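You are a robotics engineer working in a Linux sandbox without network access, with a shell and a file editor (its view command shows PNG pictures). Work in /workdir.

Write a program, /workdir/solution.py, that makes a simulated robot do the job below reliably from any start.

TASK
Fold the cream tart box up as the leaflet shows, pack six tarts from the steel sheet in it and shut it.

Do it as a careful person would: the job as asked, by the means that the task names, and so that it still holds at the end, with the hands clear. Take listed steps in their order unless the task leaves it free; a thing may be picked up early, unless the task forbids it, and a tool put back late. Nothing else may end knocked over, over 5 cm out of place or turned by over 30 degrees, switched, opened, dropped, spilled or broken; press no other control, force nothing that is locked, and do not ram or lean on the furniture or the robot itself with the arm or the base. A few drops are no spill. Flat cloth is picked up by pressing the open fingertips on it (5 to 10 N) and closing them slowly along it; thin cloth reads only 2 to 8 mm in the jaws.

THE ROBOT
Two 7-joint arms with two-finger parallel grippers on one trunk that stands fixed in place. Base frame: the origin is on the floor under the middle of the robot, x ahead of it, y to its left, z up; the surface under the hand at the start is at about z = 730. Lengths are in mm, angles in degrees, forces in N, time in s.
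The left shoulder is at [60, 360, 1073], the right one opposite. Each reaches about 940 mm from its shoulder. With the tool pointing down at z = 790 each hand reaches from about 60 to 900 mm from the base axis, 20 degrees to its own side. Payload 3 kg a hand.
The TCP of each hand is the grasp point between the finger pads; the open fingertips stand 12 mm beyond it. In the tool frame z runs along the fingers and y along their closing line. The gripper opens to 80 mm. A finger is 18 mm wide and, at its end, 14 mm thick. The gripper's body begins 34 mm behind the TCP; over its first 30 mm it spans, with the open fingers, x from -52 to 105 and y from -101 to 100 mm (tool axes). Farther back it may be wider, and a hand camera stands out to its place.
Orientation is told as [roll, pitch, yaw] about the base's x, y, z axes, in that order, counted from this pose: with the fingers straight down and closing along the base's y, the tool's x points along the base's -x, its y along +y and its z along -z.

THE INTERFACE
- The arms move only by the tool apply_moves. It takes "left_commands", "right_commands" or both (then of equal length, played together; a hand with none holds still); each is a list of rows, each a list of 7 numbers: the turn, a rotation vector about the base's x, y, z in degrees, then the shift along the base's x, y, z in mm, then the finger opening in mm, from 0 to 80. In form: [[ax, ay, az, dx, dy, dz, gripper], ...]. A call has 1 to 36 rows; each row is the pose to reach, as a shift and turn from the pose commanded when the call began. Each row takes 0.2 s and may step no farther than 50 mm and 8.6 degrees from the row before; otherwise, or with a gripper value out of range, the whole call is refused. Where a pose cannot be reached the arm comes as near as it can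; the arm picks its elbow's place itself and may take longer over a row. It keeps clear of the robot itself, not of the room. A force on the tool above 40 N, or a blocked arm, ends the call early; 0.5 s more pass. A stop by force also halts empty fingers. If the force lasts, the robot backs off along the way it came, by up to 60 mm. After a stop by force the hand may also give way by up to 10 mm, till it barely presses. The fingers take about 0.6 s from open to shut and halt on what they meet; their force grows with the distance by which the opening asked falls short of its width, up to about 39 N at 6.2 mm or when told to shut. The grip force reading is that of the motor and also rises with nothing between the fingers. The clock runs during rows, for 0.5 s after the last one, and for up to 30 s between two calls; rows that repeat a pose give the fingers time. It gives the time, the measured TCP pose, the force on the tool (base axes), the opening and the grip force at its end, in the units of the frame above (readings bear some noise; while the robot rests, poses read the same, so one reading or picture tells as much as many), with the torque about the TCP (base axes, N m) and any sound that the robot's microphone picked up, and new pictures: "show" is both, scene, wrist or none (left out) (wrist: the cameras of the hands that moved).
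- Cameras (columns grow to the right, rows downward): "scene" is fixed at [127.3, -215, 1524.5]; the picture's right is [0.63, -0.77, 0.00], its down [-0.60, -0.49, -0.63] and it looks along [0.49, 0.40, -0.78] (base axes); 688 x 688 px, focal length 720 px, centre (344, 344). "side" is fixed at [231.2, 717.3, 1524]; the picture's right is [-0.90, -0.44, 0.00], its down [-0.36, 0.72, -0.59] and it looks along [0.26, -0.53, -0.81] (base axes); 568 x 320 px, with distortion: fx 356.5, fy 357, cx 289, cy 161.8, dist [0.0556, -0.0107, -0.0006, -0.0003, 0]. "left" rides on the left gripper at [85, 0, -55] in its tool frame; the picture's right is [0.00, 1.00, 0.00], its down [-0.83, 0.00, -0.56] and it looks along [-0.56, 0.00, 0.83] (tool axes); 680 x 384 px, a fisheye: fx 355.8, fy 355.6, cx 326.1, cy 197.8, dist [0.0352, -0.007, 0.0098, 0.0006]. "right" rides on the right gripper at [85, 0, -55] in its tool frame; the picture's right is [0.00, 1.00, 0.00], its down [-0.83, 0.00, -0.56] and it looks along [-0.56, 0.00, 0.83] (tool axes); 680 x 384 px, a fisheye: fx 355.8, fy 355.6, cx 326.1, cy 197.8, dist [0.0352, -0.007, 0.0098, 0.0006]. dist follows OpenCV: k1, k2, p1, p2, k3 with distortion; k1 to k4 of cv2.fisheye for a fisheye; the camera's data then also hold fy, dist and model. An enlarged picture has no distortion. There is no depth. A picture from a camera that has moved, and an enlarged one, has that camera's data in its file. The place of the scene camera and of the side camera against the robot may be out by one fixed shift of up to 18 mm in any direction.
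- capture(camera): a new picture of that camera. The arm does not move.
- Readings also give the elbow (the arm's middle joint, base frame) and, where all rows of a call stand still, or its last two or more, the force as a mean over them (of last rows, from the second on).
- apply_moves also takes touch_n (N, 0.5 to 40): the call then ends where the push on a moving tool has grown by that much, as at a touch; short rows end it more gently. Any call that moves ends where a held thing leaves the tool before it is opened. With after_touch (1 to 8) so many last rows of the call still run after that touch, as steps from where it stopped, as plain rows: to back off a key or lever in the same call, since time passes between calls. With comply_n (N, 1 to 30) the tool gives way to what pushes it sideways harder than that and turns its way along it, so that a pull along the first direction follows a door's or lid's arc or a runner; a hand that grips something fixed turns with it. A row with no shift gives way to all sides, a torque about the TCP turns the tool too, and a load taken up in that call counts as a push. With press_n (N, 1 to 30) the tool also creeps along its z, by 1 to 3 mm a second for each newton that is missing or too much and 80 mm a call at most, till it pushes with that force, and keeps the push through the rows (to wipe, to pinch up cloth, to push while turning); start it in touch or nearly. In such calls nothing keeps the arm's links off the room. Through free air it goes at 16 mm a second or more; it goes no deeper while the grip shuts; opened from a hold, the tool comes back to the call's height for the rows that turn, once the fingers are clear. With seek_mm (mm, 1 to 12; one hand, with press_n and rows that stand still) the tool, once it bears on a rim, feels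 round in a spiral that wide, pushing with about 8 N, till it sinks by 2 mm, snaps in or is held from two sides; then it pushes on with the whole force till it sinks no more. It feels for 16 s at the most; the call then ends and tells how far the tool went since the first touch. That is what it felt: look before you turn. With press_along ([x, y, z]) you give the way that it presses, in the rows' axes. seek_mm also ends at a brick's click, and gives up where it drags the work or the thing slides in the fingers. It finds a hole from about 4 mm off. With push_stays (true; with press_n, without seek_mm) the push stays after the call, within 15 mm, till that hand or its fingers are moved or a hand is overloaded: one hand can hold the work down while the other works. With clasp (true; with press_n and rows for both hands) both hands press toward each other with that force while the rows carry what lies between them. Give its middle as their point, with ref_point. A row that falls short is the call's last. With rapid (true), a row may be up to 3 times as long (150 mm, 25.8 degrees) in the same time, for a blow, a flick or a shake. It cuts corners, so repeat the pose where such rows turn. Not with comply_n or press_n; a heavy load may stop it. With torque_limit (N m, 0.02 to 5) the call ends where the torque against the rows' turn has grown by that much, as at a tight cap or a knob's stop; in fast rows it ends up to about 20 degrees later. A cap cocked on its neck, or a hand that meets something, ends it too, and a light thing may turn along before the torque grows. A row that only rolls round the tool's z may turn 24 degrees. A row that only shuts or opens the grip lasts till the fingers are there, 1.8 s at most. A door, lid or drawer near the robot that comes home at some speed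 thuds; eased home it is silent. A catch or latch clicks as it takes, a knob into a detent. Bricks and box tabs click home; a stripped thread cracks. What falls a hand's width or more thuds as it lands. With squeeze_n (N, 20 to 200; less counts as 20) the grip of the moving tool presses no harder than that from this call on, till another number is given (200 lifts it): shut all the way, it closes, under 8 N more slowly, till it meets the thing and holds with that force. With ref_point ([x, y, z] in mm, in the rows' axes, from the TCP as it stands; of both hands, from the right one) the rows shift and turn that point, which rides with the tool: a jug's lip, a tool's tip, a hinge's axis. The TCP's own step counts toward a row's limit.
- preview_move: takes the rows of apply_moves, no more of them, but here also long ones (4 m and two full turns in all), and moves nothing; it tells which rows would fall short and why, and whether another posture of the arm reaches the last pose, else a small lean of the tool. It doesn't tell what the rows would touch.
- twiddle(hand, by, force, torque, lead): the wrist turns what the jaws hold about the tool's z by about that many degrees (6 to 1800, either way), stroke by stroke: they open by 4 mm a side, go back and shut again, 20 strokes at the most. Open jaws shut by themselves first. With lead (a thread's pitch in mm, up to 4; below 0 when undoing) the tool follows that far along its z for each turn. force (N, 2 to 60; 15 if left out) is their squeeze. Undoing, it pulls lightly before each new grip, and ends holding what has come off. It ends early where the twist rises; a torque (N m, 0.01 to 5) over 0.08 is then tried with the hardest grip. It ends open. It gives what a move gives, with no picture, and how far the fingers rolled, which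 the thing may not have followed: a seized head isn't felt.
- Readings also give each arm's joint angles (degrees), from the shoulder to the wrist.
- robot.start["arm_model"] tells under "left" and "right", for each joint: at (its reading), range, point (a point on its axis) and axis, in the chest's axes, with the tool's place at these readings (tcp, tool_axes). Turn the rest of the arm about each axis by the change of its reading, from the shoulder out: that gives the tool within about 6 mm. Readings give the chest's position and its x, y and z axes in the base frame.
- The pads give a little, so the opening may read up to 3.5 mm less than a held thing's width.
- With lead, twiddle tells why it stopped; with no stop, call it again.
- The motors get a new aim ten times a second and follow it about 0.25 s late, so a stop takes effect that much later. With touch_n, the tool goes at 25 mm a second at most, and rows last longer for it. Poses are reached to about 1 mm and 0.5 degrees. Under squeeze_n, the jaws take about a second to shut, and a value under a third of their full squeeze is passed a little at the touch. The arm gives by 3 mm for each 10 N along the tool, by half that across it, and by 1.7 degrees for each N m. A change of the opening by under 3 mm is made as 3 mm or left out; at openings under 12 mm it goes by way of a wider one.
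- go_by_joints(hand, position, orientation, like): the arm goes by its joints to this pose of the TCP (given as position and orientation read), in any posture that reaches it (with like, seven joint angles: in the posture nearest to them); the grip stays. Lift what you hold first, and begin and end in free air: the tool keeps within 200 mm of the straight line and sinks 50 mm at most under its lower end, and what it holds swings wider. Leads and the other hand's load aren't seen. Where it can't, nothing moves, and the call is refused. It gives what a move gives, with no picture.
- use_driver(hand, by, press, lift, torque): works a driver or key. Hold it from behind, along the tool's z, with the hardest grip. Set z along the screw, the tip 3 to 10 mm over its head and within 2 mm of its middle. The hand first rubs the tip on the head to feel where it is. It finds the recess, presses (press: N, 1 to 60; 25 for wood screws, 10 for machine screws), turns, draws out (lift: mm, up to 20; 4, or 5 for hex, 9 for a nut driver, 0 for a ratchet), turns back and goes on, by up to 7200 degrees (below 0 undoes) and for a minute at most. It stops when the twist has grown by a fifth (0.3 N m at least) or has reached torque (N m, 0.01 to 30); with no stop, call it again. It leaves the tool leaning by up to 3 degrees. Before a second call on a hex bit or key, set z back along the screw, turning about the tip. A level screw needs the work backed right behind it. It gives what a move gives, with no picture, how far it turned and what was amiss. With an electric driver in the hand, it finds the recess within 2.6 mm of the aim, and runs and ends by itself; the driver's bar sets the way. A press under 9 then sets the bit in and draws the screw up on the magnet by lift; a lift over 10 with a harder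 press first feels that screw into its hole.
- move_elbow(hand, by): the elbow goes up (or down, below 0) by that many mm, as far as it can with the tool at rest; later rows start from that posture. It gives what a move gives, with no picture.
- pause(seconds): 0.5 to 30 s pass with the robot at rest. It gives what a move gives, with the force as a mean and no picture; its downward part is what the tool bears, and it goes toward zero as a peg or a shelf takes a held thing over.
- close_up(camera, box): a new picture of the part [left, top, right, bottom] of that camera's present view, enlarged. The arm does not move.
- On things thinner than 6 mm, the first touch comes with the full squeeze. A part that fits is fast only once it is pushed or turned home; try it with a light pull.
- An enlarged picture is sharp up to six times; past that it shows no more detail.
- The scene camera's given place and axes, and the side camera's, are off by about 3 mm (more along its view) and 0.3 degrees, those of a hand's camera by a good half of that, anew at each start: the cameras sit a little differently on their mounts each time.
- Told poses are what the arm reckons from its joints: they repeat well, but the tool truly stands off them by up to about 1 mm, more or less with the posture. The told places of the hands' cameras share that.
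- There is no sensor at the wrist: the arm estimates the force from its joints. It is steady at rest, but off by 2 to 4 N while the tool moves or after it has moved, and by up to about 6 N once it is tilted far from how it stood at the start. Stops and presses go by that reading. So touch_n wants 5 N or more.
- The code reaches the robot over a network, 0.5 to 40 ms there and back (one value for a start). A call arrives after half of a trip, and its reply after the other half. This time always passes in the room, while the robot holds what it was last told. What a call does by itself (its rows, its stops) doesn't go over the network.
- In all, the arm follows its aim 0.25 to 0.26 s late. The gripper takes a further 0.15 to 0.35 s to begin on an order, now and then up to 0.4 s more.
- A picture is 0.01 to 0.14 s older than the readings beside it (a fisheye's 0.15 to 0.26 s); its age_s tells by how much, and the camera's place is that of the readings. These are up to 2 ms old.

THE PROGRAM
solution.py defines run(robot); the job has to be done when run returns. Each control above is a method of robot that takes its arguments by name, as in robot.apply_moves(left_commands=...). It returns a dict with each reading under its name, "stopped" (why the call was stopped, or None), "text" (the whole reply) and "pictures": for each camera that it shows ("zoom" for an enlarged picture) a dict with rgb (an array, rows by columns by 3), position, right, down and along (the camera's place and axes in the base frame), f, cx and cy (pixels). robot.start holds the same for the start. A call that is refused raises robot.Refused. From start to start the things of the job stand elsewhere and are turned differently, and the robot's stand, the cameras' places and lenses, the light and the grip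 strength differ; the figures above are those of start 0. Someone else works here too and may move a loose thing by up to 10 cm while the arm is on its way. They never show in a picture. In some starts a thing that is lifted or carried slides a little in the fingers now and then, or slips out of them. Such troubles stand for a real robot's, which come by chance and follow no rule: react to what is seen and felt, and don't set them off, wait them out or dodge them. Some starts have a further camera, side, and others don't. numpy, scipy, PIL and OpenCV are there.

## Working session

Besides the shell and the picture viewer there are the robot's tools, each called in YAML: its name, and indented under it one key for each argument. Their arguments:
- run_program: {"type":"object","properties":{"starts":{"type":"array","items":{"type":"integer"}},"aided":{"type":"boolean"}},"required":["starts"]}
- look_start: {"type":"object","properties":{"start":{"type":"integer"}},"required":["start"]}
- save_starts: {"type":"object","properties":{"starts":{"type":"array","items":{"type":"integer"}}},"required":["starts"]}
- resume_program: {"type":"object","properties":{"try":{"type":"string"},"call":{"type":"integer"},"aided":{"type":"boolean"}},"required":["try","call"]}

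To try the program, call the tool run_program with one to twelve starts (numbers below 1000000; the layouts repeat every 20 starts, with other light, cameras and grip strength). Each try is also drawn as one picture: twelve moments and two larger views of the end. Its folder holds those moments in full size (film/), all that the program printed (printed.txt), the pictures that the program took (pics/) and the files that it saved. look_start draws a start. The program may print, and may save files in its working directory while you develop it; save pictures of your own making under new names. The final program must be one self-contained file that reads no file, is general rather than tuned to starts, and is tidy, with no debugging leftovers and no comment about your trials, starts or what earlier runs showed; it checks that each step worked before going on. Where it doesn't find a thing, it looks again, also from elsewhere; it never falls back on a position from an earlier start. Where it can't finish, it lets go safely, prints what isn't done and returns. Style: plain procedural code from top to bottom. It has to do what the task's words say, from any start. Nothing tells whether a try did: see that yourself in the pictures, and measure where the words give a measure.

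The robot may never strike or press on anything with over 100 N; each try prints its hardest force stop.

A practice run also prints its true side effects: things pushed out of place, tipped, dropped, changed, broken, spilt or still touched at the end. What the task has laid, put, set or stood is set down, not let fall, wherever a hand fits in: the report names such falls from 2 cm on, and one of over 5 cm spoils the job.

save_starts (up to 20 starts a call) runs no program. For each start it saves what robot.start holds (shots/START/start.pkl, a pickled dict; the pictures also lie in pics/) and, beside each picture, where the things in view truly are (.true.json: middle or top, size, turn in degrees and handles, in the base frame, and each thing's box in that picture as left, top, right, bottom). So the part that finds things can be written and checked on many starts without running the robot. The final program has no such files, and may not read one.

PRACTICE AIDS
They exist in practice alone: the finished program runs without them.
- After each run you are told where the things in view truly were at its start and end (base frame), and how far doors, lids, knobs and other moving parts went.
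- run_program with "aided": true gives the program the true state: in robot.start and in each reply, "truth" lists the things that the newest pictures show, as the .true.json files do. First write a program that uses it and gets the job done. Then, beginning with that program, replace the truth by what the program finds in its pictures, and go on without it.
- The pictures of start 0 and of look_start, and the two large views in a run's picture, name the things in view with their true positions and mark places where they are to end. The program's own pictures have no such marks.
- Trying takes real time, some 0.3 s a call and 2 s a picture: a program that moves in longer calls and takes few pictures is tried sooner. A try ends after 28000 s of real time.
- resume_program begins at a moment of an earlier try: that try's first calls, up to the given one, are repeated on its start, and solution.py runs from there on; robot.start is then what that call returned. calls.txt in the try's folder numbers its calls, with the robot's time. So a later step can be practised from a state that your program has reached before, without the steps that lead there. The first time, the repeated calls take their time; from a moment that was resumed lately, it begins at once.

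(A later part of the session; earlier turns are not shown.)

```bash
cd /workdir; cat src/b_vision.py
```

```text
# ---------------------------------------------------------------- the box as hinged panels

def band(half_width, y0, y1):
    return [(-half_width, y0), (half_width, y0), (half_width, y1), (-half_width, y1)]


def blank_panels():
    """Each panel of the flat blank: its parent, a point of its crease, the way out from it, its outline."""
    panels = {
        'base': (None, (0, 0), X, band(91.5, -76.5, 76.5)),
        'front wall': ('base', (0, -76.5), -Y, band(92.8, -121.7, -76.5)),
        'wall top': ('front wall', (0, -121.7), -Y, band(88.5, -128.4, -121.7)),
        'inner wall': ('wall top', (0, -128.4), -Y, [(-88.5, -128.4), (88.5, -128.4), (85.7, -170.2), (-85.7, -170.2)]),
        'back wall': ('base', (0, 76.5), Y, band(91.5, 76.5, 121.5)),
        'lid': ('back wall', (0, 121.5), Y, band(87.5, 121.5, 264.5)),
        'tuck': ('lid', (0, 264.5), Y, [(-82.2, 264.5), (82.2, 264.5), (70.5, 301.2), (-70.5, 301.2)]),
    }
    for hand, s in SIDE.items():
        def mirrored(outline):
            return [(s * x, y) for x, y in outline]
        side = hand + ' side'
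        panels[side] = ('base', (s * 91.5, 0), s * X, mirrored([(91.5, -73.5), (136.4, -73.5), (136.4, 73.5), (91.5, 73.5)]))
        panels[hand + ' back ear'] = (side, (0, 73.5), Y, mirrored(
            [(94.8, 73.5), (134.4, 73.5), (134.4, 106), (124, 126.1), (94.8, 126.1)]))
        panels[hand + ' front ear'] = (side, (0, -73.5), -Y, mirrored(
            [(94.8, -73.5), (134.4, -73.5), (134.4, -111), (123.5, -130.6), (94.8, -130.6)]))
        panels[hand + ' wing'] = ('lid', (s * 86.6, 0), s * X, mirrored(
            [(86.6, 127), (98, 133), (108, 142), (117, 155), (123.7, 169), (123.7, 244), (86.6, 258.5)]))
        panels[hand + ' tab'] = ('inner wall', (0, -170.2), -Y, mirrored([(33, -170.2), (67, -170.2), (66, -173.1), (34, -173.1)]))
    return panels


PANELS = blank_panels()
SLABS = {name: np.array([(x, y, z) for z in (0, CARD) for x, y in panel[3]]) for name, panel in PANELS.items()}
PLACE = ['x', 'y', 'yaw']


def panel_frames(box):
    """For each panel, the turn and shift that take it from the flat blank into the base frame."""
    frames = {None: (rot(Z, box['yaw']), np.array([box['x'], box['y'], TABLE]))}
    for name, (parent, crease, out, _) in PANELS.items():
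        turn, shift = frames[parent]
        if box.get(name):
            pivot = np.array([*crease, CARD / 2])
            fold = rot([out[1], -out[0], 0], box[name])
            turn, shift = turn @ fold, shift + turn @ (pivot - fold @ pivot)
        frames[name] = turn, shift
    return frames


def panel_corners(box):
    frames = panel_frames(box)
    return {name: slab @ frames[name][0].T + frames[name][1] for name, slab in SLABS.items()}


# ---------------------------------------------------------------- pictures

FOCAL = 356.0
SIZE = (920, 520)
CENTRE = np.array(SIZE) / 2
CARD_WARMTH = 0.45


def straightened(picture):
    """A fisheye picture as a pinhole camera would take it, and where it has content."""
    u, v = np.meshgrid((np.arange(SIZE[0]) - CENTRE[0]) / FOCAL, (np.arange(SIZE[1]) - CENTRE[1]) / FOCAL)
    radius = np.hypot(u, v) + 1e-9
    angle = np.arctan(radius)
    scale = angle * np.polyval([*picture['dist'][3::-1], 1], angle ** 2) / radius
    column = (picture['cx'] + picture['f'] * u * scale).astype(np.float32)
    row = (picture['cy'] + picture['fy'] * v * scale).astype(np.float32)
    height, width = picture['rgb'].shape[:2]
    image = cv2.remap(picture['rgb'].astype(np.float32), column, row, cv2.INTER_LINEAR)
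    return image, (column > 1) & (row > 1) & (column < width - 2) & (row < height - 2)


def view_of(hand, picture):
    """A picture as warmth: 0 on the mat, about 0.6 on grey, 1 on card and over 2 on pastry."""
    image, seen = straightened(picture)
    red, _, blue = cv2.split(cv2.GaussianBlur(image, (0, 0), 0.7) + 3)
    ratio = np.log(red / blue)
    lit = np.sort(ratio[seen & (blue > 45)])
    bluest = lit[len(lit) // 50]
    level = float(np.median(lit[lit < bluest + 0.1]))
    if hand not in S['mat'] or level < S['mat'][hand] + 0.06:
        S['mat'][hand] = level
    level = S['mat'][hand]
    warmth = np.where(seen & (red + blue > 30), (ratio - level) / CARD_WARMTH, 0.6).astype(np.float32)
    return {'hand': hand, 'warmth': warmth, 'seen': seen, 'bright': red + blue,
            'blueness': blue - red * np.float32(np.exp(-level - CARD_WARMTH)),
            'mat': warmth < 0.3, 'card': (warmth > 0.85) & (warmth < 1.6),
            'position': np.array(picture['position'], float),
            'axes': np.array([picture['right'], picture['down'], picture['along']], float).T}


def snap(hand):
    return view_of(hand, S['robot'].capture(camera=hand)['pictures'][hand])


def camera(view, mount=None):
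    """Place and axes of a view's camera, corrected for how it sits on its mount."""
    mount = S['mount'][view['hand']] if mount is None else mount
    return (view['position'] + view['axes'] @ mount[:3],
            view['axes'] @ Rotation.from_rotvec(np.radians(mount[3:6])).as_matrix())


def project(place, points):
    local = (points - place[0]) @ place[1]
    return CENTRE + FOCAL * local[..., :2] / np.maximum(local[..., 2:], 15)


def sample(image, pixels, outside):
    pixels = np.clip(pixels, -9, 9999).astype(np.float32)
    return cv2.remap(image, pixels[..., 0], pixels[..., 1], cv2.INTER_LINEAR, borderValue=outside)


def filled(polygons, size):
    mask = np.zeros(size[::-1], np.uint8)
    for polygon in polygons:
        cv2.fillConvexPoly(mask, cv2.convexHull(np.round(polygon * 8).astype(np.int32)), 1, shift=3)
    return mask


# ---------------------------------------------------------------- fitting the box to pictures

def outline_points(view, box):
    """Points of the model's outer outline in a view: their panels, flat places, pixels and outward normals."""
    place = camera(view)
    pixels = {name: project(place, corners) for name, corners in panel_corners(box).items()}
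    covered = filled(pixels.values(), SIZE).astype(np.float32)
    frames = panel_frames(box)
    owners, flat, spots, normals = [], [], [], []
    for index, (name, corners) in enumerate(pixels.items()):
        hull = cv2.convexHull(corners.astype(np.float32), returnPoints=False)[:, 0]
        for i, j in zip(hull, np.roll(hull, -1)):
            along = corners[j] - corners[i]
            count = int(min(np.linalg.norm(along), 900) / 5)
            if count:
                points = SLABS[name][i] + (np.arange(count)[:, None] + 0.5) / count * (SLABS[name][j] - SLABS[name][i])
                normal = unit([along[1], -along[0]])
                owners += [index] * count
                flat.append(points)
                spots.append(project(place, points @ frames[name][0].T + frames[name][1]))
                normals += [normal * np.sign(normal @ (corners[i] - corners.mean(0)))] * count
    if not owners:
        return np.zeros(0, int), np.zeros((0, 3)), np.zeros((0, 2)), np.zeros((0, 2))
    flat, spots, normals = np.vstack(flat), np.vstack(spots), np.array(normals)
    beyond = spots[:, None] + normals[:, None] * np.array([2.0, 4.0, 6.0])[:, None]
    keep = (sample(covered, beyond, 1).max(1) < 0.5) & (sample(view['seen'].astype(np.float32), beyond, 0).min(1) > 0.9)
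    return np.array(owners)[keep], flat[keep], spots[keep], normals[keep]


def edge_matches(view, box, reach):
    """For each outline point, the nearest place along its normal where card gives way to mat."""
    owners, flat, spots, normals = outline_points(view, box)
    if not len(owners):
        return owners, flat, spots, normals
    steps = np.arange(-reach - 4, reach + 4.1, 0.5)
    pixels = spots[:, None] + normals[:, None] * steps[:, None]
    warmth, blueness = sample(view['warmth'], pixels, 0.6), sample(view['blueness'], pixels, 0)
    k = np.arange(8, len(steps) - 9)
    half = (blueness[:, k + 6] + blueness[:, k + 8]) / 4
    inside = np.maximum(warmth[:, k - 5], warmth[:, k - 8])
    crossing = ((blueness[:, k] < half) & (blueness[:, k + 1] >= half) & (inside > 0.8) & (inside < 1.7)
                & (warmth[:, k + 6] < 0.35) & (warmth[:, k + 8] < 0.3))
    best = np.where(crossing, abs(steps[k]), np.inf).argmin(1)
    rows = np.arange(len(best))
    low, high = blueness[rows, k[best]], blueness[rows, k[best] + 1]
    offset = steps[k[best]] + 0.5 * (half[rows, best] - low) / np.maximum(high - low, 1e-3)
    found = crossing[rows, best]
    return owners[found], flat[found], (spots + normals * offset[:, None])[found], normals[found]


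def edge_errors(box, views, matches, mounts):
    frames = panel_frames(box)
    turns = np.array([frames[name][0] for name in PANELS])
    shifts = np.array([frames[name][1] for name in PANELS])
    errors = []
    for view, (owners, flat, edges, normals) in zip(views, matches):
        mount = mounts[view['hand']]
        pixels = project(camera(view, mount), np.einsum('nij,nj->ni', turns[owners], flat) + shifts[owners])
        errors.append(((edges - pixels) * normals).sum(1) - mount[6])
    return np.concatenate(errors)


def fit(views, box, hinges=(), reaches=(16, 8, 4, 3)):
    """The box's place and the named hinge angles that suit the outlines best.

    Also gives the number of outline points that agree and how far the place may be off, in mm.
    """
    names = PLACE + list(hinges)
    first = np.array([box.get(name, 0.0) for name in names], float)
    leeway = np.array([15, 15, 8] + [12] * len(hinges), float)
    bound = np.array([200, 200, 60] + [14] * len(hinges), float)
    values = first
    for reach in reaches:
        matches = [edge_matches(view, {**box, **dict(zip(names, values))}, reach) for view in views]

        def misfit(v):
            return np.r_[edge_errors({**box, **dict(zip(names, v))}, views, matches, S['mount']), (v - first) / leeway]

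        result = least_squares(misfit, values, bounds=(first - bound, first + bound), loss='cauchy', f_scale=reach / 4, max_nfev=12)
        values = result.x
    spread = np.sqrt(abs(np.diag(np.linalg.pinv(result.jac.T @ result.jac))))
    agreeing = int((abs(result.fun[:-len(names)]) < 1.5).sum())
    return {**box, **dict(zip(names, values.tolist()))}, agreeing, float(np.linalg.norm(spread[:3] * [1, 1, 2.5]))


def calibrate(views, box):
    """Find the mounts of both hand cameras together with the place of the flat blank."""
    leeway = np.tile([2, 2, 2, 0.25, 0.25, 0.25, 1], 2)
    values = np.r_[[box[name] for name in PLACE], S['mount']['left'], S['mount']['right']]
    for reach in (8, 4, 3):
        matches = [edge_matches(view, box, reach) for view in views]

        def misfit(v):
            mounts = {'left': v[3:10], 'right': v[10:]}
            return np.r_[edge_errors(dict(zip(PLACE, v)), views, matches, mounts), 3 * v[3:] / leeway]

        values = least_squares(misfit, values, loss='soft_l1', f_scale=reach / 4, max_nfev=12).x
        box = dict(zip(PLACE, values.tolist()))
        S['mount'] = {'left': values[3:10], 'right': values[10:]}
    return box


# ---------------------------------------------------------------- the table from above

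CELL = 4.0
GRID = np.stack(np.meshgrid(np.arange(100, 1100, CELL), np.arange(-480, 1000, CELL), indexing='ij'), -1)


def from_above(view, key, places=GRID, height=0.0, outside=0.0):
    points = np.concatenate([places, np.full(places.shape[:-1] + (1,), TABLE + height)], -1)
    place = camera(view)
    ahead = (points - place[0]) @ place[1][:, 2] > 15
    return np.where(ahead, sample(view[key].astype(np.float32), project(place, points), outside), outside)


def correlate(image, kernel):
    return cv2.filter2D(image.astype(np.float32), -1, kernel.astype(np.float32), borderType=cv2.BORDER_CONSTANT)


def search(views, box, yaws):
    """The place where the box's shadow on the table covers most card and has most mat around it."""
    maps = [(from_above(view, 'card'), from_above(view, 'mat')) for view in views]
    best = (-np.inf, box)
    for yaw in yaws:
        corners = panel_corners({**box, 'yaw': yaw}).values()
        score = 0
        for view, (card, mat) in zip(views, maps):
            eye = camera(view)[0]
            shadows = [eye + (c - eye) * (eye[2] - TABLE) / np.maximum(eye[2] - c[:, 2:], 40) for c in corners]
            shape = filled([((s[:, :2] - [box['x'], box['y']]) / CELL + 90)[:, ::-1] for s in shadows], (181, 181))
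            ring = cv2.dilate(shape, np.ones((7, 7), np.uint8)) - shape
            score = score + correlate(card, shape - 3.0 * ring) + correlate(mat, 3.0 * ring - 2.0 * shape)
        if score.max() > best[0]:
            x, y = GRID[np.unravel_index(score.argmax(), score.shape)]
            best = score.max(), {**box, 'x': x, 'y': y, 'yaw': float(yaw)}
    return best[1]


def over_table(view, pixels):
    """Whether pixels look at the table rather than past its edge, where the floor may have the colour of card."""
    eye, axes = camera(view)
    rays = (pixels - CENTRE) / FOCAL @ axes.T[:2] + axes[:, 2]
    return eye[0] + rays[..., 0] * (TABLE - eye[2]) / np.minimum(rays[..., 2], -1e-3) > S.get('edge', 0) + 12


def contradiction(views, box):
    """The share of the model's outline that the pictures clearly show to be elsewhere."""
    wrong = right = 0
    for view in views:
        _, _, spots, normals = outline_points(view, box)
        if len(spots):
            inner, outer = sample(view['warmth'], spots[:, None] + normals[:, None] * [[-4], [4]], 0.6).T
            wrong += ((inner < 0.3) | ((outer > 0.95) & (outer < 1.5) & over_table(view, spots))).sum()
            right += ((inner > 0.8) & (outer < 0.3)).sum()
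    return wrong / max(wrong + right, 1)


def scan_hinges(views, box, choices):
    """Of several sets of hinge angles, the first that covers about as much card and as little mat as any."""
    pixels = np.indices(SIZE).T
    worth = [(view['card'] & over_table(view, pixels)) - 2.0 * view['mat'] for view in views]
    scores = []
    for choice in choices:
        corners = panel_corners({**box, **choice}).values()
        scores.append(sum((filled([project(camera(view), c) for c in corners], SIZE) * w).sum()
                          for view, w in zip(views, worth)))
    return {**box, **choices[int(np.argmax(np.array(scores) > max(scores) - 150))]}


def find_tarts(view, height=22.5):
    """The middles of the round pastry tops in a view. Tops that touch are told apart by their cores."""
    places = view['position'][:2] - 400 + np.indices((800, 800)).transpose(1, 2, 0)
    pastry = (from_above(view, 'warmth', places, height) > 1.75).astype(np.uint8)
    pastry = cv2.morphologyEx(pastry, cv2.MORPH_CLOSE, np.ones((3, 3), np.uint8))
    outlines = cv2.findContours(pastry, cv2.RETR_LIST, cv2.CHAIN_APPROX_NONE)[0]
    cv2.drawContours(pastry, [outline for outline in outlines if cv2.contourArea(outline) < 300], -1, 1, cv2.FILLED)
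    cores = (cv2.distanceTransform(pastry, cv2.DIST_L2, 5) > 13).astype(np.uint8)
    points, tarts = places[pastry > 0], []
    for core in cv2.findContours(cores, cv2.RETR_EXTERNAL, cv2.CHAIN_APPROX_NONE)[0]:
        (column, row), radius = cv2.minEnclosingCircle(core)
        distances = np.linalg.norm(points - places[round(row), round(column)], axis=1)
        if 3 < radius < 14 and (distances < 19).sum() > 960 and (abs(distances - 27) < 2).sum() < 380:
            tarts.append(points[distances < 24].mean(0))
    return tarts


def mat_map(views):
    """Where the mat shows from above in any of the views."""
    mat = np.max([from_above(view, 'mat') for view in views], 0) > 0.9
    return cv2.morphologyEx(mat.astype(np.uint8), cv2.MORPH_OPEN, np.ones((3, 3), np.uint8)) > 0


def find_bounds(views):
    """Find the table's near edge, the wall to the left and the mat's end to the right."""
    mat = mat_map(views)
    columns, rows = mat.sum(0) > 25, mat.sum(1) > 25
    if not columns.any() or not rows.any():
        raise Trouble('the mat is not in view')
    S['edge'] = np.percentile(GRID[mat.argmax(0)[columns], 0, 0], 25) - CELL / 2
    S['mat end'] = np.percentile(GRID[0, mat.argmax(1)[rows], 1], 20)
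    S['wall'] = max(620, np.percentile(GRID[0, -1 - mat[:, ::-1].argmax(1)[rows], 1], 80))


def find_leaflet(views):
    """Find the leaflet's foot as a long straight gap in the mat."""
    mat = mat_map(views)
    blank = filled([((c[:, :2] - GRID[0, 0]) / CELL)[:, ::-1] for c in panel_corners(S['box']).values()], mat.shape[::-1])
    known = cv2.dilate(blank, np.ones((3, 3), np.uint8)) > 0
    known |= sheet_distance(np.dstack([GRID, np.full(mat.shape, TABLE)])) < 4
    seen = np.max([from_above(view, 'seen') for view in views], 0) > 0.9
    evidence = np.where(mat | known, 1.0, -1.0 * seen) * (GRID[..., 0] > S['edge'] + 150)
    offsets = (np.indices((141, 141)).transpose(1, 2, 0) - 70) * CELL
    best = -np.inf
    for yaw in np.arange(-40, 41, 2.0):
        depth, across = offsets @ [cos(yaw), sin(yaw)], abs(offsets @ [-sin(yaw), cos(yaw)])
        stand = (depth > 0) & (depth < 40) & (across < 210)
        around = (depth > -40) & (depth < 40) & (across < 250) & ~stand
        score = correlate(evidence, around - 1.5 * stand)
        if score.max() > best:
            best = score.max()
            S['leaflet'] = (*GRID[np.unravel_index(score.argmax(), score.shape)], yaw)
```

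```bash
cd /workdir; cat src/d_look.py
```

```text
# ---------------------------------------------------------------- keeping track of the box

def parked(hand):
    return above(370, min(S.get('wall', 650) - 155, 600), 340, -90) if hand == 'left' else above(420, -170, 290, 90)


def let_go():
    """Free both hands from whatever they touch and lift them clear. A pinning hand holds the card down till last."""
    for _ in range(3):
        pinning, S['pinning'] = S['pinning'], None
        ways = {}
        for hand in HANDS:
            position, axes, opening = S['aim'][hand]
            gap = S['reply'][hand + '_finger_gap']
            loose = position, axes, min(gap + 24, 80) if S['reply'][hand + '_finger_force'] > 1 else opening
            rise = max(0, 90 - tip_height(hand))
            ways[hand] = [loose] * 4 + [raised(loose, rise / 5), raised(loose, rise)]
        with suppress(Trouble):
            if pinning:
                move(pinning, [raised((*measured(pinning), 80), CARD - 3 - tip_height(pinning))], mm=2)
                move(OTHER[pinning], ways.pop(OTHER[pinning]), mm=15)
            return move_both(ways, mm=15)


def drawn_in(hand, pose, by=150):
    """A pose shifted toward the hand's own shoulder, as far as the arm can fold, but not close to the trunk."""
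    home = (S['shoulder'][hand] - pose[0]) * [1, 1, 0]
    x, y, z = pose[0] + unit(home) * np.clip(np.linalg.norm(home) - 440, 0, by)
    return np.array([max(x, min(pose[0][0], 380)), y, z]), pose[1], pose[2]


def draw_back(hand):
    """Raise an arm's elbow and take its hand to its parking place."""
    with suppress(S['robot'].Refused):
        S['reply'] = S['robot'].move_elbow(hand=hand, by=250)
    pose = S['aim'][hand]
    move(hand, [drawn_in(hand, pose) if hand == 'right' else raised(drawn_in(hand, pose, 30), max(0, 200 - tip_height(hand)))])
    go({hand: parked(hand)}, 280)
    set_posture(hand)


def lift_to(goals):
    """Bring hands to goals high over the table, one by one where they are in each other's way."""
    for order in ((), HANDS[::-1], HANDS, HANDS[::-1]):
        try:
            for hand in order:
                draw_back(hand)
            if max(tip_height(hand) for hand in HANDS) < 120:
                move('right', [drawn_in('right', S['aim']['right'])])
            go(goals, 280 if order else 200)
            break
        except Trouble as trouble:
            print('On lifting the hands:', trouble)
            let_go()
    else:
        raise Unfinished('the hands cannot be lifted clear')
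    for hand in goals:
        set_posture(hand)


def overview():
    """A picture of the box from each hand, high on either side of it."""
    corners = np.vstack(list(panel_corners(S['box']).values()))
    x, y, _ = (corners.min(0) + corners.max(0)) / 2
    x, y = np.clip(x, 380, 560), np.clip(y, 0, 340)
    lift_to({'left': above(x, y + 135, 280, -90), 'right': above(x, y - 135, 280, 90)})
    S['views'] = [snap(hand) for hand in HANDS]
    return S['views']


def distance_moved(a, b):
    return np.linalg.norm((to_world([(0, -100, 0), (0, 200, 0)], a) - to_world([(0, -100, 0), (0, 200, 0)], b)), axis=1).max()


def sprung_hinges(box):
    """The creases that have been bent and stand at whatever angle they have sprung back to."""
    walls = ['left side', 'right side', 'front wall', 'wall top', 'inner wall'] if box.get('inner wall', 0) < 90 else []
    splayed = [name for name in PANELS if name.endswith('ear') and box.get(name, 0) < -3]
    return splayed + [name for name in walls + ['left wing', 'right wing', 'tuck', 'back wall', 'lid'] if box.get(name, 0) > 3]


def rated_fit(views, guess, most_doubt):
    """The box fitted from a guess: how well the pictures bear it out, whether that is enough, and the box."""
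    box, agreeing, spread = fit(views, guess, sprung_hinges(guess), (10, 6, 4, 3))
    doubt = contradiction(views, box)
    return agreeing * (1 - 2 * doubt), agreeing > 60 and spread < 1.5 and doubt < most_doubt, box


def locate(choices=({},)):
    """Look where the box is and, if a hand got to work on it, which set of hinge angles it has. Gives how far it has moved."""
    before, choices = S['box'], choices if S['at work'] else [{}]
    for span, most_doubt in ((0, 0.15), (24, 0.15), (60, 0.2), (60, 0.28)):
        views = overview()
        expected = {**before, **choices[0]}
        found = search(views, expected, before['yaw'] + np.arange(-span, span + 1, 4)) if span else expected
        places = [before, fit(views, found)[0]]
        guesses = [scan_hinges(views, place, choices) for place in places]
        if span:
            guesses += [{**place, **choice} for place in places for choice in choices]
        _, enough, S['box'] = max((rated_fit(views, guess, most_doubt) for guess in guesses), key=lambda rating: rating[0])
        if enough:
            return distance_moved(before, S['box'])
        if not span:
            S['box'] = before
    raise Unfinished('the box cannot be made out')


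def confirm_place():
    """Make sure from where the hands are that the box is still where it was seen."""
    views = [snap(hand) for hand in HANDS]
    box, _, spread = fit(views, S['box'], sprung_hinges(S['box']))
    doubted = S.pop('doubted', None)
    confirmed = doubted and distance_moved(doubted, S['box']) < 3
    if not confirmed and (distance_moved(box, S['box']) > 5 + 3 * min(spread, 4) or contradiction(views, box) > 0.35):
        S['doubted'] = S['box']
        raise Trouble('the box seems to have moved')


def hover(stance, height=200, ahead=()):
    """Bring hands to poses just over the box; make sure that it has not moved and that the stances ahead can be reached.

    Of two hands the right one comes in low from its own side, under the left arm, whose elbow may be tilted out of its way.
    """
    S['at work'] = False
    goals = {hand: world(pose) for hand, pose in stance.items()}
    if len(goals) == 2:
        tilt = TILTS[tilted_margins(ahead, [box_place()]).argmax()]
        go({'left': raised(goals['left'], 65 if tilt else 0), 'right': drawn_in('right', goals['right'])}, height)
        if tilt:
            set_posture('left', tilt)
        height = 0
    go(goals, height)
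    confirm_place()
    if ahead:
        check_reach(ahead)
    S['at work'] = True


def gather_tarts(views):
    """The tarts that the views show, each from the camera that is most nearly over it."""
    sightings = [(np.linalg.norm(tart - view['position'][:2]), tuple(tart)) for view in views for tart in find_tarts(view)]
    tarts = []
    for distance, tart in sorted(sightings):
        if distance < 420 and tart[1] > S['mat end'] - 15 and all(np.linalg.norm(other - tart) > 30 for other in tarts):
            tarts.append(np.array(tart))
    return tarts


def survey():
    """Find the flat blank, the tarts and the bounds of the table, and calibrate the hand cameras on the blank."""
    for x, apart in ((480, 0), (400, -70), (540, 50)):
        lift_to({'left': above(x, 420 + apart, 290, -90), 'right': above(x, -150 - apart, 290, 90)})
        fresh = [snap(hand) for hand in HANDS]
        S['box'] = fit(fresh, search(fresh, ORIGIN, np.arange(-180, 180, 5)))[0]
        if contradiction(fresh, S['box']) < 0.3:
            break
    else:
        raise Unfinished('the blank is not to be seen')
    for _ in range(3):
        blank = overview()
        x, y, _ = to_world((0, 60, 0))
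        x = np.clip(x - 70, 370, 480)
        lift_to({'left': above(x, min(y + 130, 480), 280, -10), 'right': above(x, y - 150, 280, 20)})
        blank += [snap(hand) for hand in HANDS]
        box = calibrate(blank, fit(blank, S['box'])[0])
        if contradiction(blank, box) < 0.1:
            break
        S['mount'] = {hand: np.zeros(7) for hand in HANDS}
        S['box'] = fit(blank[2:], search(blank[2:], box, box['yaw'] + np.arange(-40, 41, 4)))[0]
    S['box'] = box
    views = fresh + blank + [view_of(hand, S['robot'].start['pictures'][hand]) for hand in HANDS]
    find_bounds(views)
    for x, y in ((420, -100), (560, -100), (480, 150)):
        if len(gather_tarts(views)) >= 6:
            break
        lift_to({'left': parked('left'), 'right': above(x, y, 280, 90)})
        views.append(snap('right'))
    tarts = gather_tarts(views)
    if len(tarts) < 4:
        raise Unfinished('the tarts are not to be seen')
    S['sheet'] = cv2.minAreaRect(np.float32(tarts))
    S['sheet top'] = 26
    find_leaflet(views)


# ---------------------------------------------------------------- moving the box

def on_card(x, y, camera_side):
    return at((x, y, CARD), leaning(camera_side), 14)


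def on_side(hand, z=16, opening=None, y=20):
    """Astride the side wall that is nearer to the hand."""
    if opening is None:
        opening = 36 if S['box'].get(hand + ' side', 0) > 70 else 80
    return at((92 * SIDE[hand], y, z), leaning(Y * SIDE[hand]), opening)


SLIDE_GRIPS = [{'left': on_card(*left, left_side), 'right': on_card(*right, right_side)}
               for left, right in (((118, 100), (-118, -103)), ((118, 100), (-20, -150)), ((20, 200), (20, -150)),
                                   ((40, 100), (-118, -103)), ((-20, 100), (-20, -150)))
               for left_side in (X, Y) for right_side in (-X, -Y)]


def along_path(pose, path):
    return [world(pose, dict(zip(PLACE, place))) for place in path]


def slide(goal):
    """Slide the flat blank to a place under the fingertips of both hands."""
    line = np.linspace(box_place(), goal, 6)
    grip = max(SLIDE_GRIPS, key=lambda g: min(work_margin([g], line).min(), 15))
    path = plan_path(goal, [grip])
    hover({hand: raised(pose, 70) for hand, pose in grip.items()})
    move_both({hand: [world(raised(pose, 4))] for hand, pose in grip.items()}, mm=15)
    move_both({hand: [world(raised(pose, -2.5))] for hand, pose in grip.items()}, mm=1.8)
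    move_both({hand: along_path(raised(pose, -2.5), path) for hand, pose in grip.items()}, mm=6, degrees=1.2)
    S['box'] = {**S['box'], **dict(zip(PLACE, goal))}
    move_both({hand: [world(raised(pose, z)) for z in (4, 12, 80)] for hand, pose in grip.items()})


def pinch_side(hand, y=20):
    work(hand, [on_side(hand, y=y)], mm=15)
    work(hand, [on_side(hand, opening=0, y=y)] * 5, squeeze_n=25)
    if S['reply'][hand + '_finger_gap'] < 0.8:
        raise Trouble('the side wall is not between the fingers')


def release_side(hand, y=20):
    work(hand, [on_side(hand, opening=0, y=y)] + [on_side(hand, y=y)] * 4 + [on_side(hand, 90, y=y)], mm=20)


def take_side(hand):
    lift_to({OTHER[hand]: parked(OTHER[hand])})
    hover({hand: on_side(hand, 75)})
    pinch_side(hand)


def straighten_side(hand):
    take_side(hand)
    release_side(hand)


def carry(goal, hands):
    """Take the box by a side wall and lead it over the table to a place."""
    line = np.linspace(box_place(), goal, 6)
    hand = max(hands, key=lambda h: stance_margin({h: on_side(h)}, line, 0).min())
    path = plan_path(goal, [{hand: on_side(hand)}])
    take_side(hand)
    move(hand, along_path(on_side(hand, 17.5, 0), path), mm=12, degrees=4)
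    S['box'] = {**S['box'], **dict(zip(PLACE, goal))}
    release_side(hand)


def make_room(stances, later, yaws):
    """Move the box, if need be, to where the hands have room for their stances."""
    for attempt in range(5):
        room = step_margin(stances, yaws, [box_place()])[0] + 2 * attempt
        if room >= 5:
            return
        goal, best = best_place(stances, later, yaws)
        if room >= best - 5:
            return
        upright = [hand for hand in HANDS if S['box'].get(hand + ' side', 0) > 36]
        if upright:
            carry(goal, upright)
        else:
            slide(goal)
        locate()
```

```bash
cd /workdir; cat src/f_pack.py src/g_run.py
```

```text
# ---------------------------------------------------------------- packing

TART_SPOTS = [(-47, 27, -45), (0, 27, 45), (47, 27, 45), (-47, -22, 45), (0, -22, 45), (47, -22, 45)]
TART_GRIP = 40


def over_spot(spot, z, opening=TART_GRIP):
    return at((spot[0], spot[1], z), rot(Z, spot[2]) @ leaning(-Y), opening)


def pack_stances():
    return [{'right': over_spot(spot, 7)} for spot in TART_SPOTS[::2] + TART_SPOTS[-1:]]


def in_box(tart):
    x, y, _ = to_box([*tart, TABLE])
    return abs(x) < 90 and abs(y) < 76


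def look_at_tarts():
    """The tarts in the box and those outside it, looked for from further places while some are missing."""
    locate()
    views, (x, y), box = S['views'], S['sheet'][0], S['box']
    for pose in (above(x, y - 70, 250, 90), above(box['x'], box['y'], 220, 90), above(x - 30, y, 280, 0), above(x, y - 170, 280, 90)):
        lift_to({'left': parked('left'), 'right': pose})
        views.append(snap('right'))
        tarts = gather_tarts(views)
        if len(tarts) >= 6:
            break
    return [tart for tart in tarts if in_box(tart)], [tart for tart in tarts if not in_box(tart)]


def finger_outline(pose):
    tcp, axes, opening = pose
    corners = [(across, side * (opening / 2 + out), 0) for across in (-9, 0, 9) for side in (-1, 1) for out in (0, 14)]
    return tcp + corners @ axes.T


def tart_distance(points, tarts):
    """How far points in the base frame keep from the rims of the tarts."""
    return min((np.linalg.norm(points[..., :2] - tart, axis=-1).min() for tart in tarts), default=999) - 21


def free_spot(inside):
    """A spot in the box, near a planned one if possible, where the tart and the fingers clear the walls and the tarts inside."""
    spots = lattice((-59, -36, -45), (59, 48, 45), (1, 1, 15)).reshape(-1, 3)
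    fingers = placed(finger_outline(over_spot((0, 0, 0), 7, 45)), spots)[..., :2]
    room = ((83, 65) - abs(fingers - (0, 2))).min((1, 2))
    for tart in inside:
        room = np.min([room, np.linalg.norm(spots[:, :2] - tart, axis=1) - 42, np.linalg.norm(fingers - tart, axis=2).min(1) - 21], 0)
    astray = np.min([0.05 * np.linalg.norm(spots - spot, axis=1) + 0.3 * order for order, spot in enumerate(TART_SPOTS)], 0)
    best = np.argmax(np.minimum(room, 1.5) + 3 * np.minimum(room, 0) - astray)
    if room[best] < -2.5:
        raise Unfinished('there is no room for another tart')
    return spots[best]


def next_pick(tarts, wanted):
    """A tart near the box, and a turn of the hand near the wanted one that clears the leaflet, the box and the rest."""
    def worth(choice):
        tart, yaw = choice
        tcp, axes, _ = pose = above(*tart, 9, yaw, 50)
        x, y, _ = to_box(finger_outline(pose)).T
        room = min(leaflet_distance(tcp + HAND_BODY @ axes.T).min() / 2, np.maximum(abs(x) - 98, -83 - y).min() / 2,
                   tart_distance(finger_outline(pose), [other for other in tarts if other is not tart]))
        return min(room, 8) - 0.02 * abs(yaw - wanted) + 0.07 * tart[1]

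    return max(((tart, yaw) for tart in tarts for yaw in np.arange(-15, 166, 7.5)), key=worth)


def with_tart(poses, mm, **options):
    move('right', poses, mm=mm, soft=4, **options)


def shows_pastry(view, points):
    return sample(view['warmth'], project(camera(view), points), 0) > 1.6


def tart_is_held():
    """Whether the hand's camera sees pastry where the top of a held tart would be."""
    tcp, axes = measured('right')
    return shows_pastry(snap('right'), tcp + lattice((0, -14, 0), (14, 14, 0), (1, 1, 1))[:, :, 0] @ axes.T).mean() > 0.5


def check_tart():
    if not tart_is_held():
        raise Trouble('the tart has slipped')


def fingers_have_room(view, pose):
    """Whether no other tart lies under the open fingers. Beyond the mat colour does not tell: the wood there looks like pastry."""
    tcp, axes, _ = pose
    under = lattice((-11, 26, -1.5), (11, 42, -1.5), (1, 1, 1)).reshape(-1, 3)
    under = tcp + np.vstack([under, under * (1, -1, 1)]) @ axes.T
    others = [tart for tart in find_tarts(view) if np.linalg.norm(tart - tcp[:2]) > 20]
    return (np.mean(shows_pastry(view, under[None]) & (under[:, 1] > S['mat end'] + 20)) < 0.01
            and tart_distance(finger_outline(opened(pose, 50)), others) > -1)


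def pick_tart(tart, yaw):
    """Look at a tart from close by and take it so lightly that it keeps no dent. Gives the pose where it stood."""
    for _ in range(4):
        go({'right': above(*tart, 45, yaw, 50)}, 70)
        view = snap('right')
        nearest = min(find_tarts(view), key=lambda other: np.linalg.norm(other - tart), default=None)
        if nearest is None or in_box(nearest):
            raise Trouble('the tart is not where it was seen')
        off, tart = np.linalg.norm(nearest - tart), nearest
        if off < 7:
            break
    else:
        raise Trouble('the tart keeps moving')
    home = above(*tart, 9, yaw, TART_GRIP)
    if not fingers_have_room(view, home):
        raise Trouble('another tart lies in the way of the fingers')
    move('right', [opened(raised(home, 24), 50), opened(home, 50)], mm=8)
    for _ in range(3):
        move('right', [opened(home, 50)], squeeze_n=200)
        with_tart([home], 8)
        pause(1.5)
        if TART_GRIP - 2 < S['reply']['right_finger_gap'] < TART_GRIP + 0.2:
            break
    return home


def set_down(pose):
    with_tart([raised(pose, 5), pose], 6)
    move('right', [opened(pose, 45)] * 2)
    move('right', [opened(raised(pose, 68), 45)], mm=15)


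def pack_tart(tarts, spot):
    """Carry a tart low over the table and the front wall into the box, or put it back if the box has moved."""
    over = world(over_spot(spot, 58))
    home = pick_tart(*next_pick(tarts, yaw_of('right', over)))
    x, y, _ = to_box(home[0])
    ahead = world(at((np.clip(x, -60, 60), -125, 58), over_spot(spot, 7)[1], TART_GRIP))
    try:
        if y < -125:
            with_tart([raised(home, 28)], 6)
            with_tart([raised(ahead, -21), ahead], 20)
        else:
            with_tart([raised(home, 49)], 6)
        confirm_place()
        check_tart()
        with_tart([over], 15)
        confirm_place()
        for depth in (28, 40):
            check_tart()
            with_tart([raised(over, -depth)], 5, touch_n=8)
    except Trouble:
        aim = S['aim']['right']
        with_tart([raised(aim, over[0][2] - aim[0][2])], 10)
        if tart_is_held():
            with_tart([raised(home, 49)], 15)
            set_down(home)
        raise
    set_down(raised(over, -51))


# ---------------------------------------------------------------- shutting

def under_lid(angle, overlap):
    """The fingers behind the lid's far end while it swings up, with the back wall lagging behind it."""
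    wall, slope = np.interp(angle, [44, 98, 130], [33, 70, 90]), max(angle, 75)
    y = 76.5 + 45 * cos(wall) + 143 * cos(angle) + CARD / 2 * sin(angle) - overlap * cos(slope)
    z = 45 * sin(wall) + 143 * sin(angle) + CARD / 2 * (1 - cos(angle)) - overlap * sin(slope)
    return at((0, y, z), leaning(Y, 15), 60, TIP_FRONT)


def on_lid(ajar, lever, deeper=0, wall=90, lean=25):
    """The fingertips on top of the lid, at a distance from its crease, while it is ajar by an angle."""
    over = CARD / 2 + 9 * abs(sin(lean - ajar))
    y = 78.7 + 45 * cos(wall) - lever * cos(ajar) + over * sin(ajar)
    z = 1.4 + 45 * sin(wall) + lever * sin(ajar) + over * cos(ajar)
    return at((0, y, z - deeper), leaning(Y, lean), 60)


def lid_way():
    """Poses that swing the lid over the box.

    A lid whose crease is bent already is pushed near that crease, so that its wings do not come down on the ears.
    """
    wall, fold = S['box'].get('back wall', 0), S['box'].get('lid', 0)
    if fold > 35:
        wall, fold = min(wall, 55), min(fold, 55)
        way = [on_lid(180 - a - fold, 14, 0, a, np.interp(a, [55, 90], [40, 25])) for a in np.linspace(wall, 90, 10)]
        return [(way[0][0] + 30 * Y, *way[0][1:])] + way + [on_lid(38, lever) for lever in range(20, 51, 6)]
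    return ([under_lid(angle, np.interp(angle, [70, 100], [14, 20])) for angle in np.r_[28:101:4, 105:126:5]]
            + [on_lid(a, np.interp(a, [38, 52], [50, 112]), lean=np.interp(a, [38, 52], [25, 15])) for a in range(52, 37, -1)])


def on_front(y, z):
    return at((0, y, z), leaning(-Y, 35), 60)


def by_tuck(y, z, lean=20):
    return at((0, y, z), leaning(-Y, lean), 60, TIP_FRONT)


def shut_stances():
    return ([{'left': under_lid(angle, 14), 'right': on_front(-78, 43)} for angle in (28, 80, 125)]
            + [{'left': on_lid(38, 50), 'right': by_tuck(-105, 100)}, {'left': on_lid(12, 50), 'right': by_tuck(-58, 59)},
               {'left': on_lid(0, 50), 'right': at((0, -170, 110), leaning(-Y), 60)}])


def shut_lid():
    """Swing the lid over, guide its tuck in behind the front wall and press it home."""
    way = lid_way()
    hover({'left': raised(way[0], 130), 'right': on_front(-78, 75)}, 220, shut_stances())
    work('right', [on_front(-78, 56)], mm=10)
    work('right', [on_front(-78, 43)], mm=1.5)
    work('left', way[:1], mm=25)
    work('left', way[1:], mm=15)
    work('right', [on_front(-90, 54), by_tuck(-105, 72, 25), by_tuck(-105, 100)], mm=8)
    work('left', [on_lid(ajar, 50) for ajar in range(36, 21, -2)])
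    work('right', [by_tuck(-55 - 27 * cos(angle), 100 - 27 * sin(angle)) for angle in range(0, 91, 6)], mm=8)
    angles = range(21, 11, -1)
    move_both({'left': [world(on_lid(ajar, 50, 1)) for ajar in angles],
               'right': [world(by_tuck(np.interp(ajar, [12, 21], [-58, -55]), np.interp(ajar, [12, 21], [59, 72]))) for ajar in angles]})
    work('right', [by_tuck(-80, 62)], mm=4)
    work('right', [at((0, -170, 110), leaning(-Y), 60)], mm=20)
    work('left', [on_lid(ajar, 50, 3) for ajar in (10, 8, 6, 4, 2, 0)] + [on_lid(0, 50, 4)])
    pause(10)
    work('left', [on_lid(0, 50, -10)], mm=2)
    work('left', [on_lid(0, 50, -100)], mm=20)


# ---------------------------------------------------------------- the job

TRIES = 8
FOLD_YAWS, LID_YAWS = (0, 95), (-5, 15)
LOCKED_FRONT = {'front wall': 89, 'wall top': 84, 'inner wall': 95, 'left side': 89, 'right side': 89}


def attempt(stances, later, yaws, action, *arguments):
    """Make room for a step and run it; where it meets trouble, free the hands. Tells whether it ran through."""
    try:
        make_room(stances, later, yaws)
        action(*arguments)
        return True
    except Trouble as trouble:
        print('Trouble:', trouble)
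        if isinstance(trouble, OutOfReach):
            S['shunned'].append(box_place())
        let_go()
        return False


def do_flap(part, least, later, yaws):
    name = part['name']
    ears = [ear for ear, panel in PANELS.items() if panel[0] == name]
    choices = [{name: angle, **dict.fromkeys(ears, EAR_SPLAY if angle > 60 else 0)}
               for angle in (least + 10, least + 20, least, least - 12, 40, 25, 10, 0)]
    for _ in range(TRIES):
        through = attempt(flap_stances(part), later, yaws, fold_flap, part)
        locate(choices)
        if through and S['box'][name] >= least:
            return
    raise Unfinished(f'the {name} does not stay up')


def do_ear(part, later):
    name = part['name']
    for _ in range(TRIES):
        through = attempt(ear_stances(part), later, FOLD_YAWS, fold_ear, part)
        moved = locate([{name: angle} for angle in (86, 40, 20, 0, EAR_SPLAY)])
        if through and moved < 12 and S['box'][name] > 60:
            return
    raise Unfinished(f'the {name} is not folded in')


def front_is_up():
    return S['box'].get('front wall') == LOCKED_FRONT['front wall']


def do_front():
    loose = [{'front wall': a, 'wall top': b, 'inner wall': c}
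             for a, b, c in ((70, 60, 60), (51, 52, 63), (55, 55, 45), (50, 45, 15), (52, 30, 4), (50, 10, 4), (48, 0, 0),
                             (35, 0, 0), (20, 0, 0), (10, 0, 0), (0, 0, 0))]
    S['clicks'] = 0
    for _ in range(TRIES):
        for hand in HANDS:
            if S['box'].get('front wall', 0) > 20 and S['box'][hand + ' side'] < 83:
                attempt([{hand: on_side(hand)}], front_stances(), FOLD_YAWS, straighten_side, hand)
                locate()
        if not (S['clicks'] and front_is_up()):
            attempt(front_stances(), [], FOLD_YAWS, roll_front)
            locate([LOCKED_FRONT] + loose)
        if front_is_up():
            through = attempt([{'right': on_rim(45)}], [], (-90, 120), press_front)
            locate([LOCKED_FRONT] + loose)
            if through and S['clicks'] and front_is_up():
                return
    raise Unfinished('the front wall is not locked')


def do_back(later):
    for _ in range(TRIES):
        through = attempt(back_stances(), later, LID_YAWS, raise_back)
        locate([{'back wall': angle, 'lid': 4} for angle in (35, 42, 50, 28, 20, 10, 0)])
        if through and S['box']['back wall'] + S['box']['lid'] > 30:
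            return
    raise Unfinished('the back wall does not stay up')


def do_tarts():
    spots = []
    for _ in range(14):
        inside, outside = look_at_tarts()
        if len(inside) >= 6:
            S['sheet top'] = 10
            return
        if outside:
            seen = [to_box([*tart, TABLE])[:2] for tart in inside]
            spot = free_spot(seen + (spots if len(seen) < len(spots) else []))
            if attempt(pack_stances(), shut_stances(), LID_YAWS, pack_tart, outside, spot):
                spots.append(spot[:2])
    raise Unfinished('not all six tarts are packed')


def do_lid():
    for _ in range(TRIES):
        attempt(shut_stances(), [], LID_YAWS, shut_lid)
        locate([{'back wall': a, 'lid': b} for a, b in ((88, 92), (84, 76), (75, 62), (63, 50), (58, 30), (50, 10), (35, 4))])
        if S['box']['back wall'] + S['box']['lid'] > 168:
            return
    raise Unfinished('the lid is not shut')


def steps():
    """The leaflet's steps in their order: each one's title, function and arguments."""
    walls = [flap_stances(part) for part in SIDES] + [ear_stances(part) for part in EARS] + [front_stances()]
    lid = back_stances() + pack_stances() + shut_stances()
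    return ([('finding the blank and the tarts', survey)]
            + [(part['name'], do_flap, part, 70, sum(walls[i + 1:], []), FOLD_YAWS) for i, part in enumerate(SIDES)]
            + [(part['name'], do_ear, part, sum(walls[i + 3:], [])) for i, part in enumerate(EARS)]
            + [('front wall', do_front)]
            + [(part['name'], do_flap, part, 78, flap_stances(WINGS[1]), FOLD_YAWS) for part in WINGS]
            + [('tuck', do_flap, TUCK, 54, lid, LID_YAWS), ('back wall', do_back, lid),
               ('packing the tarts', do_tarts), ('shutting the lid', do_lid)])


def begin(robot):
    S.update(robot=robot, reply=robot.start, arms=robot.start['arm_model'], chest=np.array(robot.start['chest position']),
             clicks=0, pinning=None, mat={}, mount={hand: np.zeros(7) for hand in HANDS})
    S['at work'] = False
    S['shoulder'] = {hand: S['chest'] + S['arms'][hand]['point'][0] for hand in HANDS}
    S['aim'] = {hand: measured(hand) + (80,) for hand in HANDS}


def run(robot):
    begin(robot)
    todo = steps()
    try:
        while todo:
            _, action, *arguments = todo[0]
            S['shunned'] = []
            action(*arguments)
            todo.pop(0)
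        print('The box is folded, packed and shut.')
    except (Trouble, Unfinished, robot.Refused) as reason:
        let_go()
        print('Stopped:', reason)
        print('Not done:', ', '.join(title for title, *_ in todo))
```

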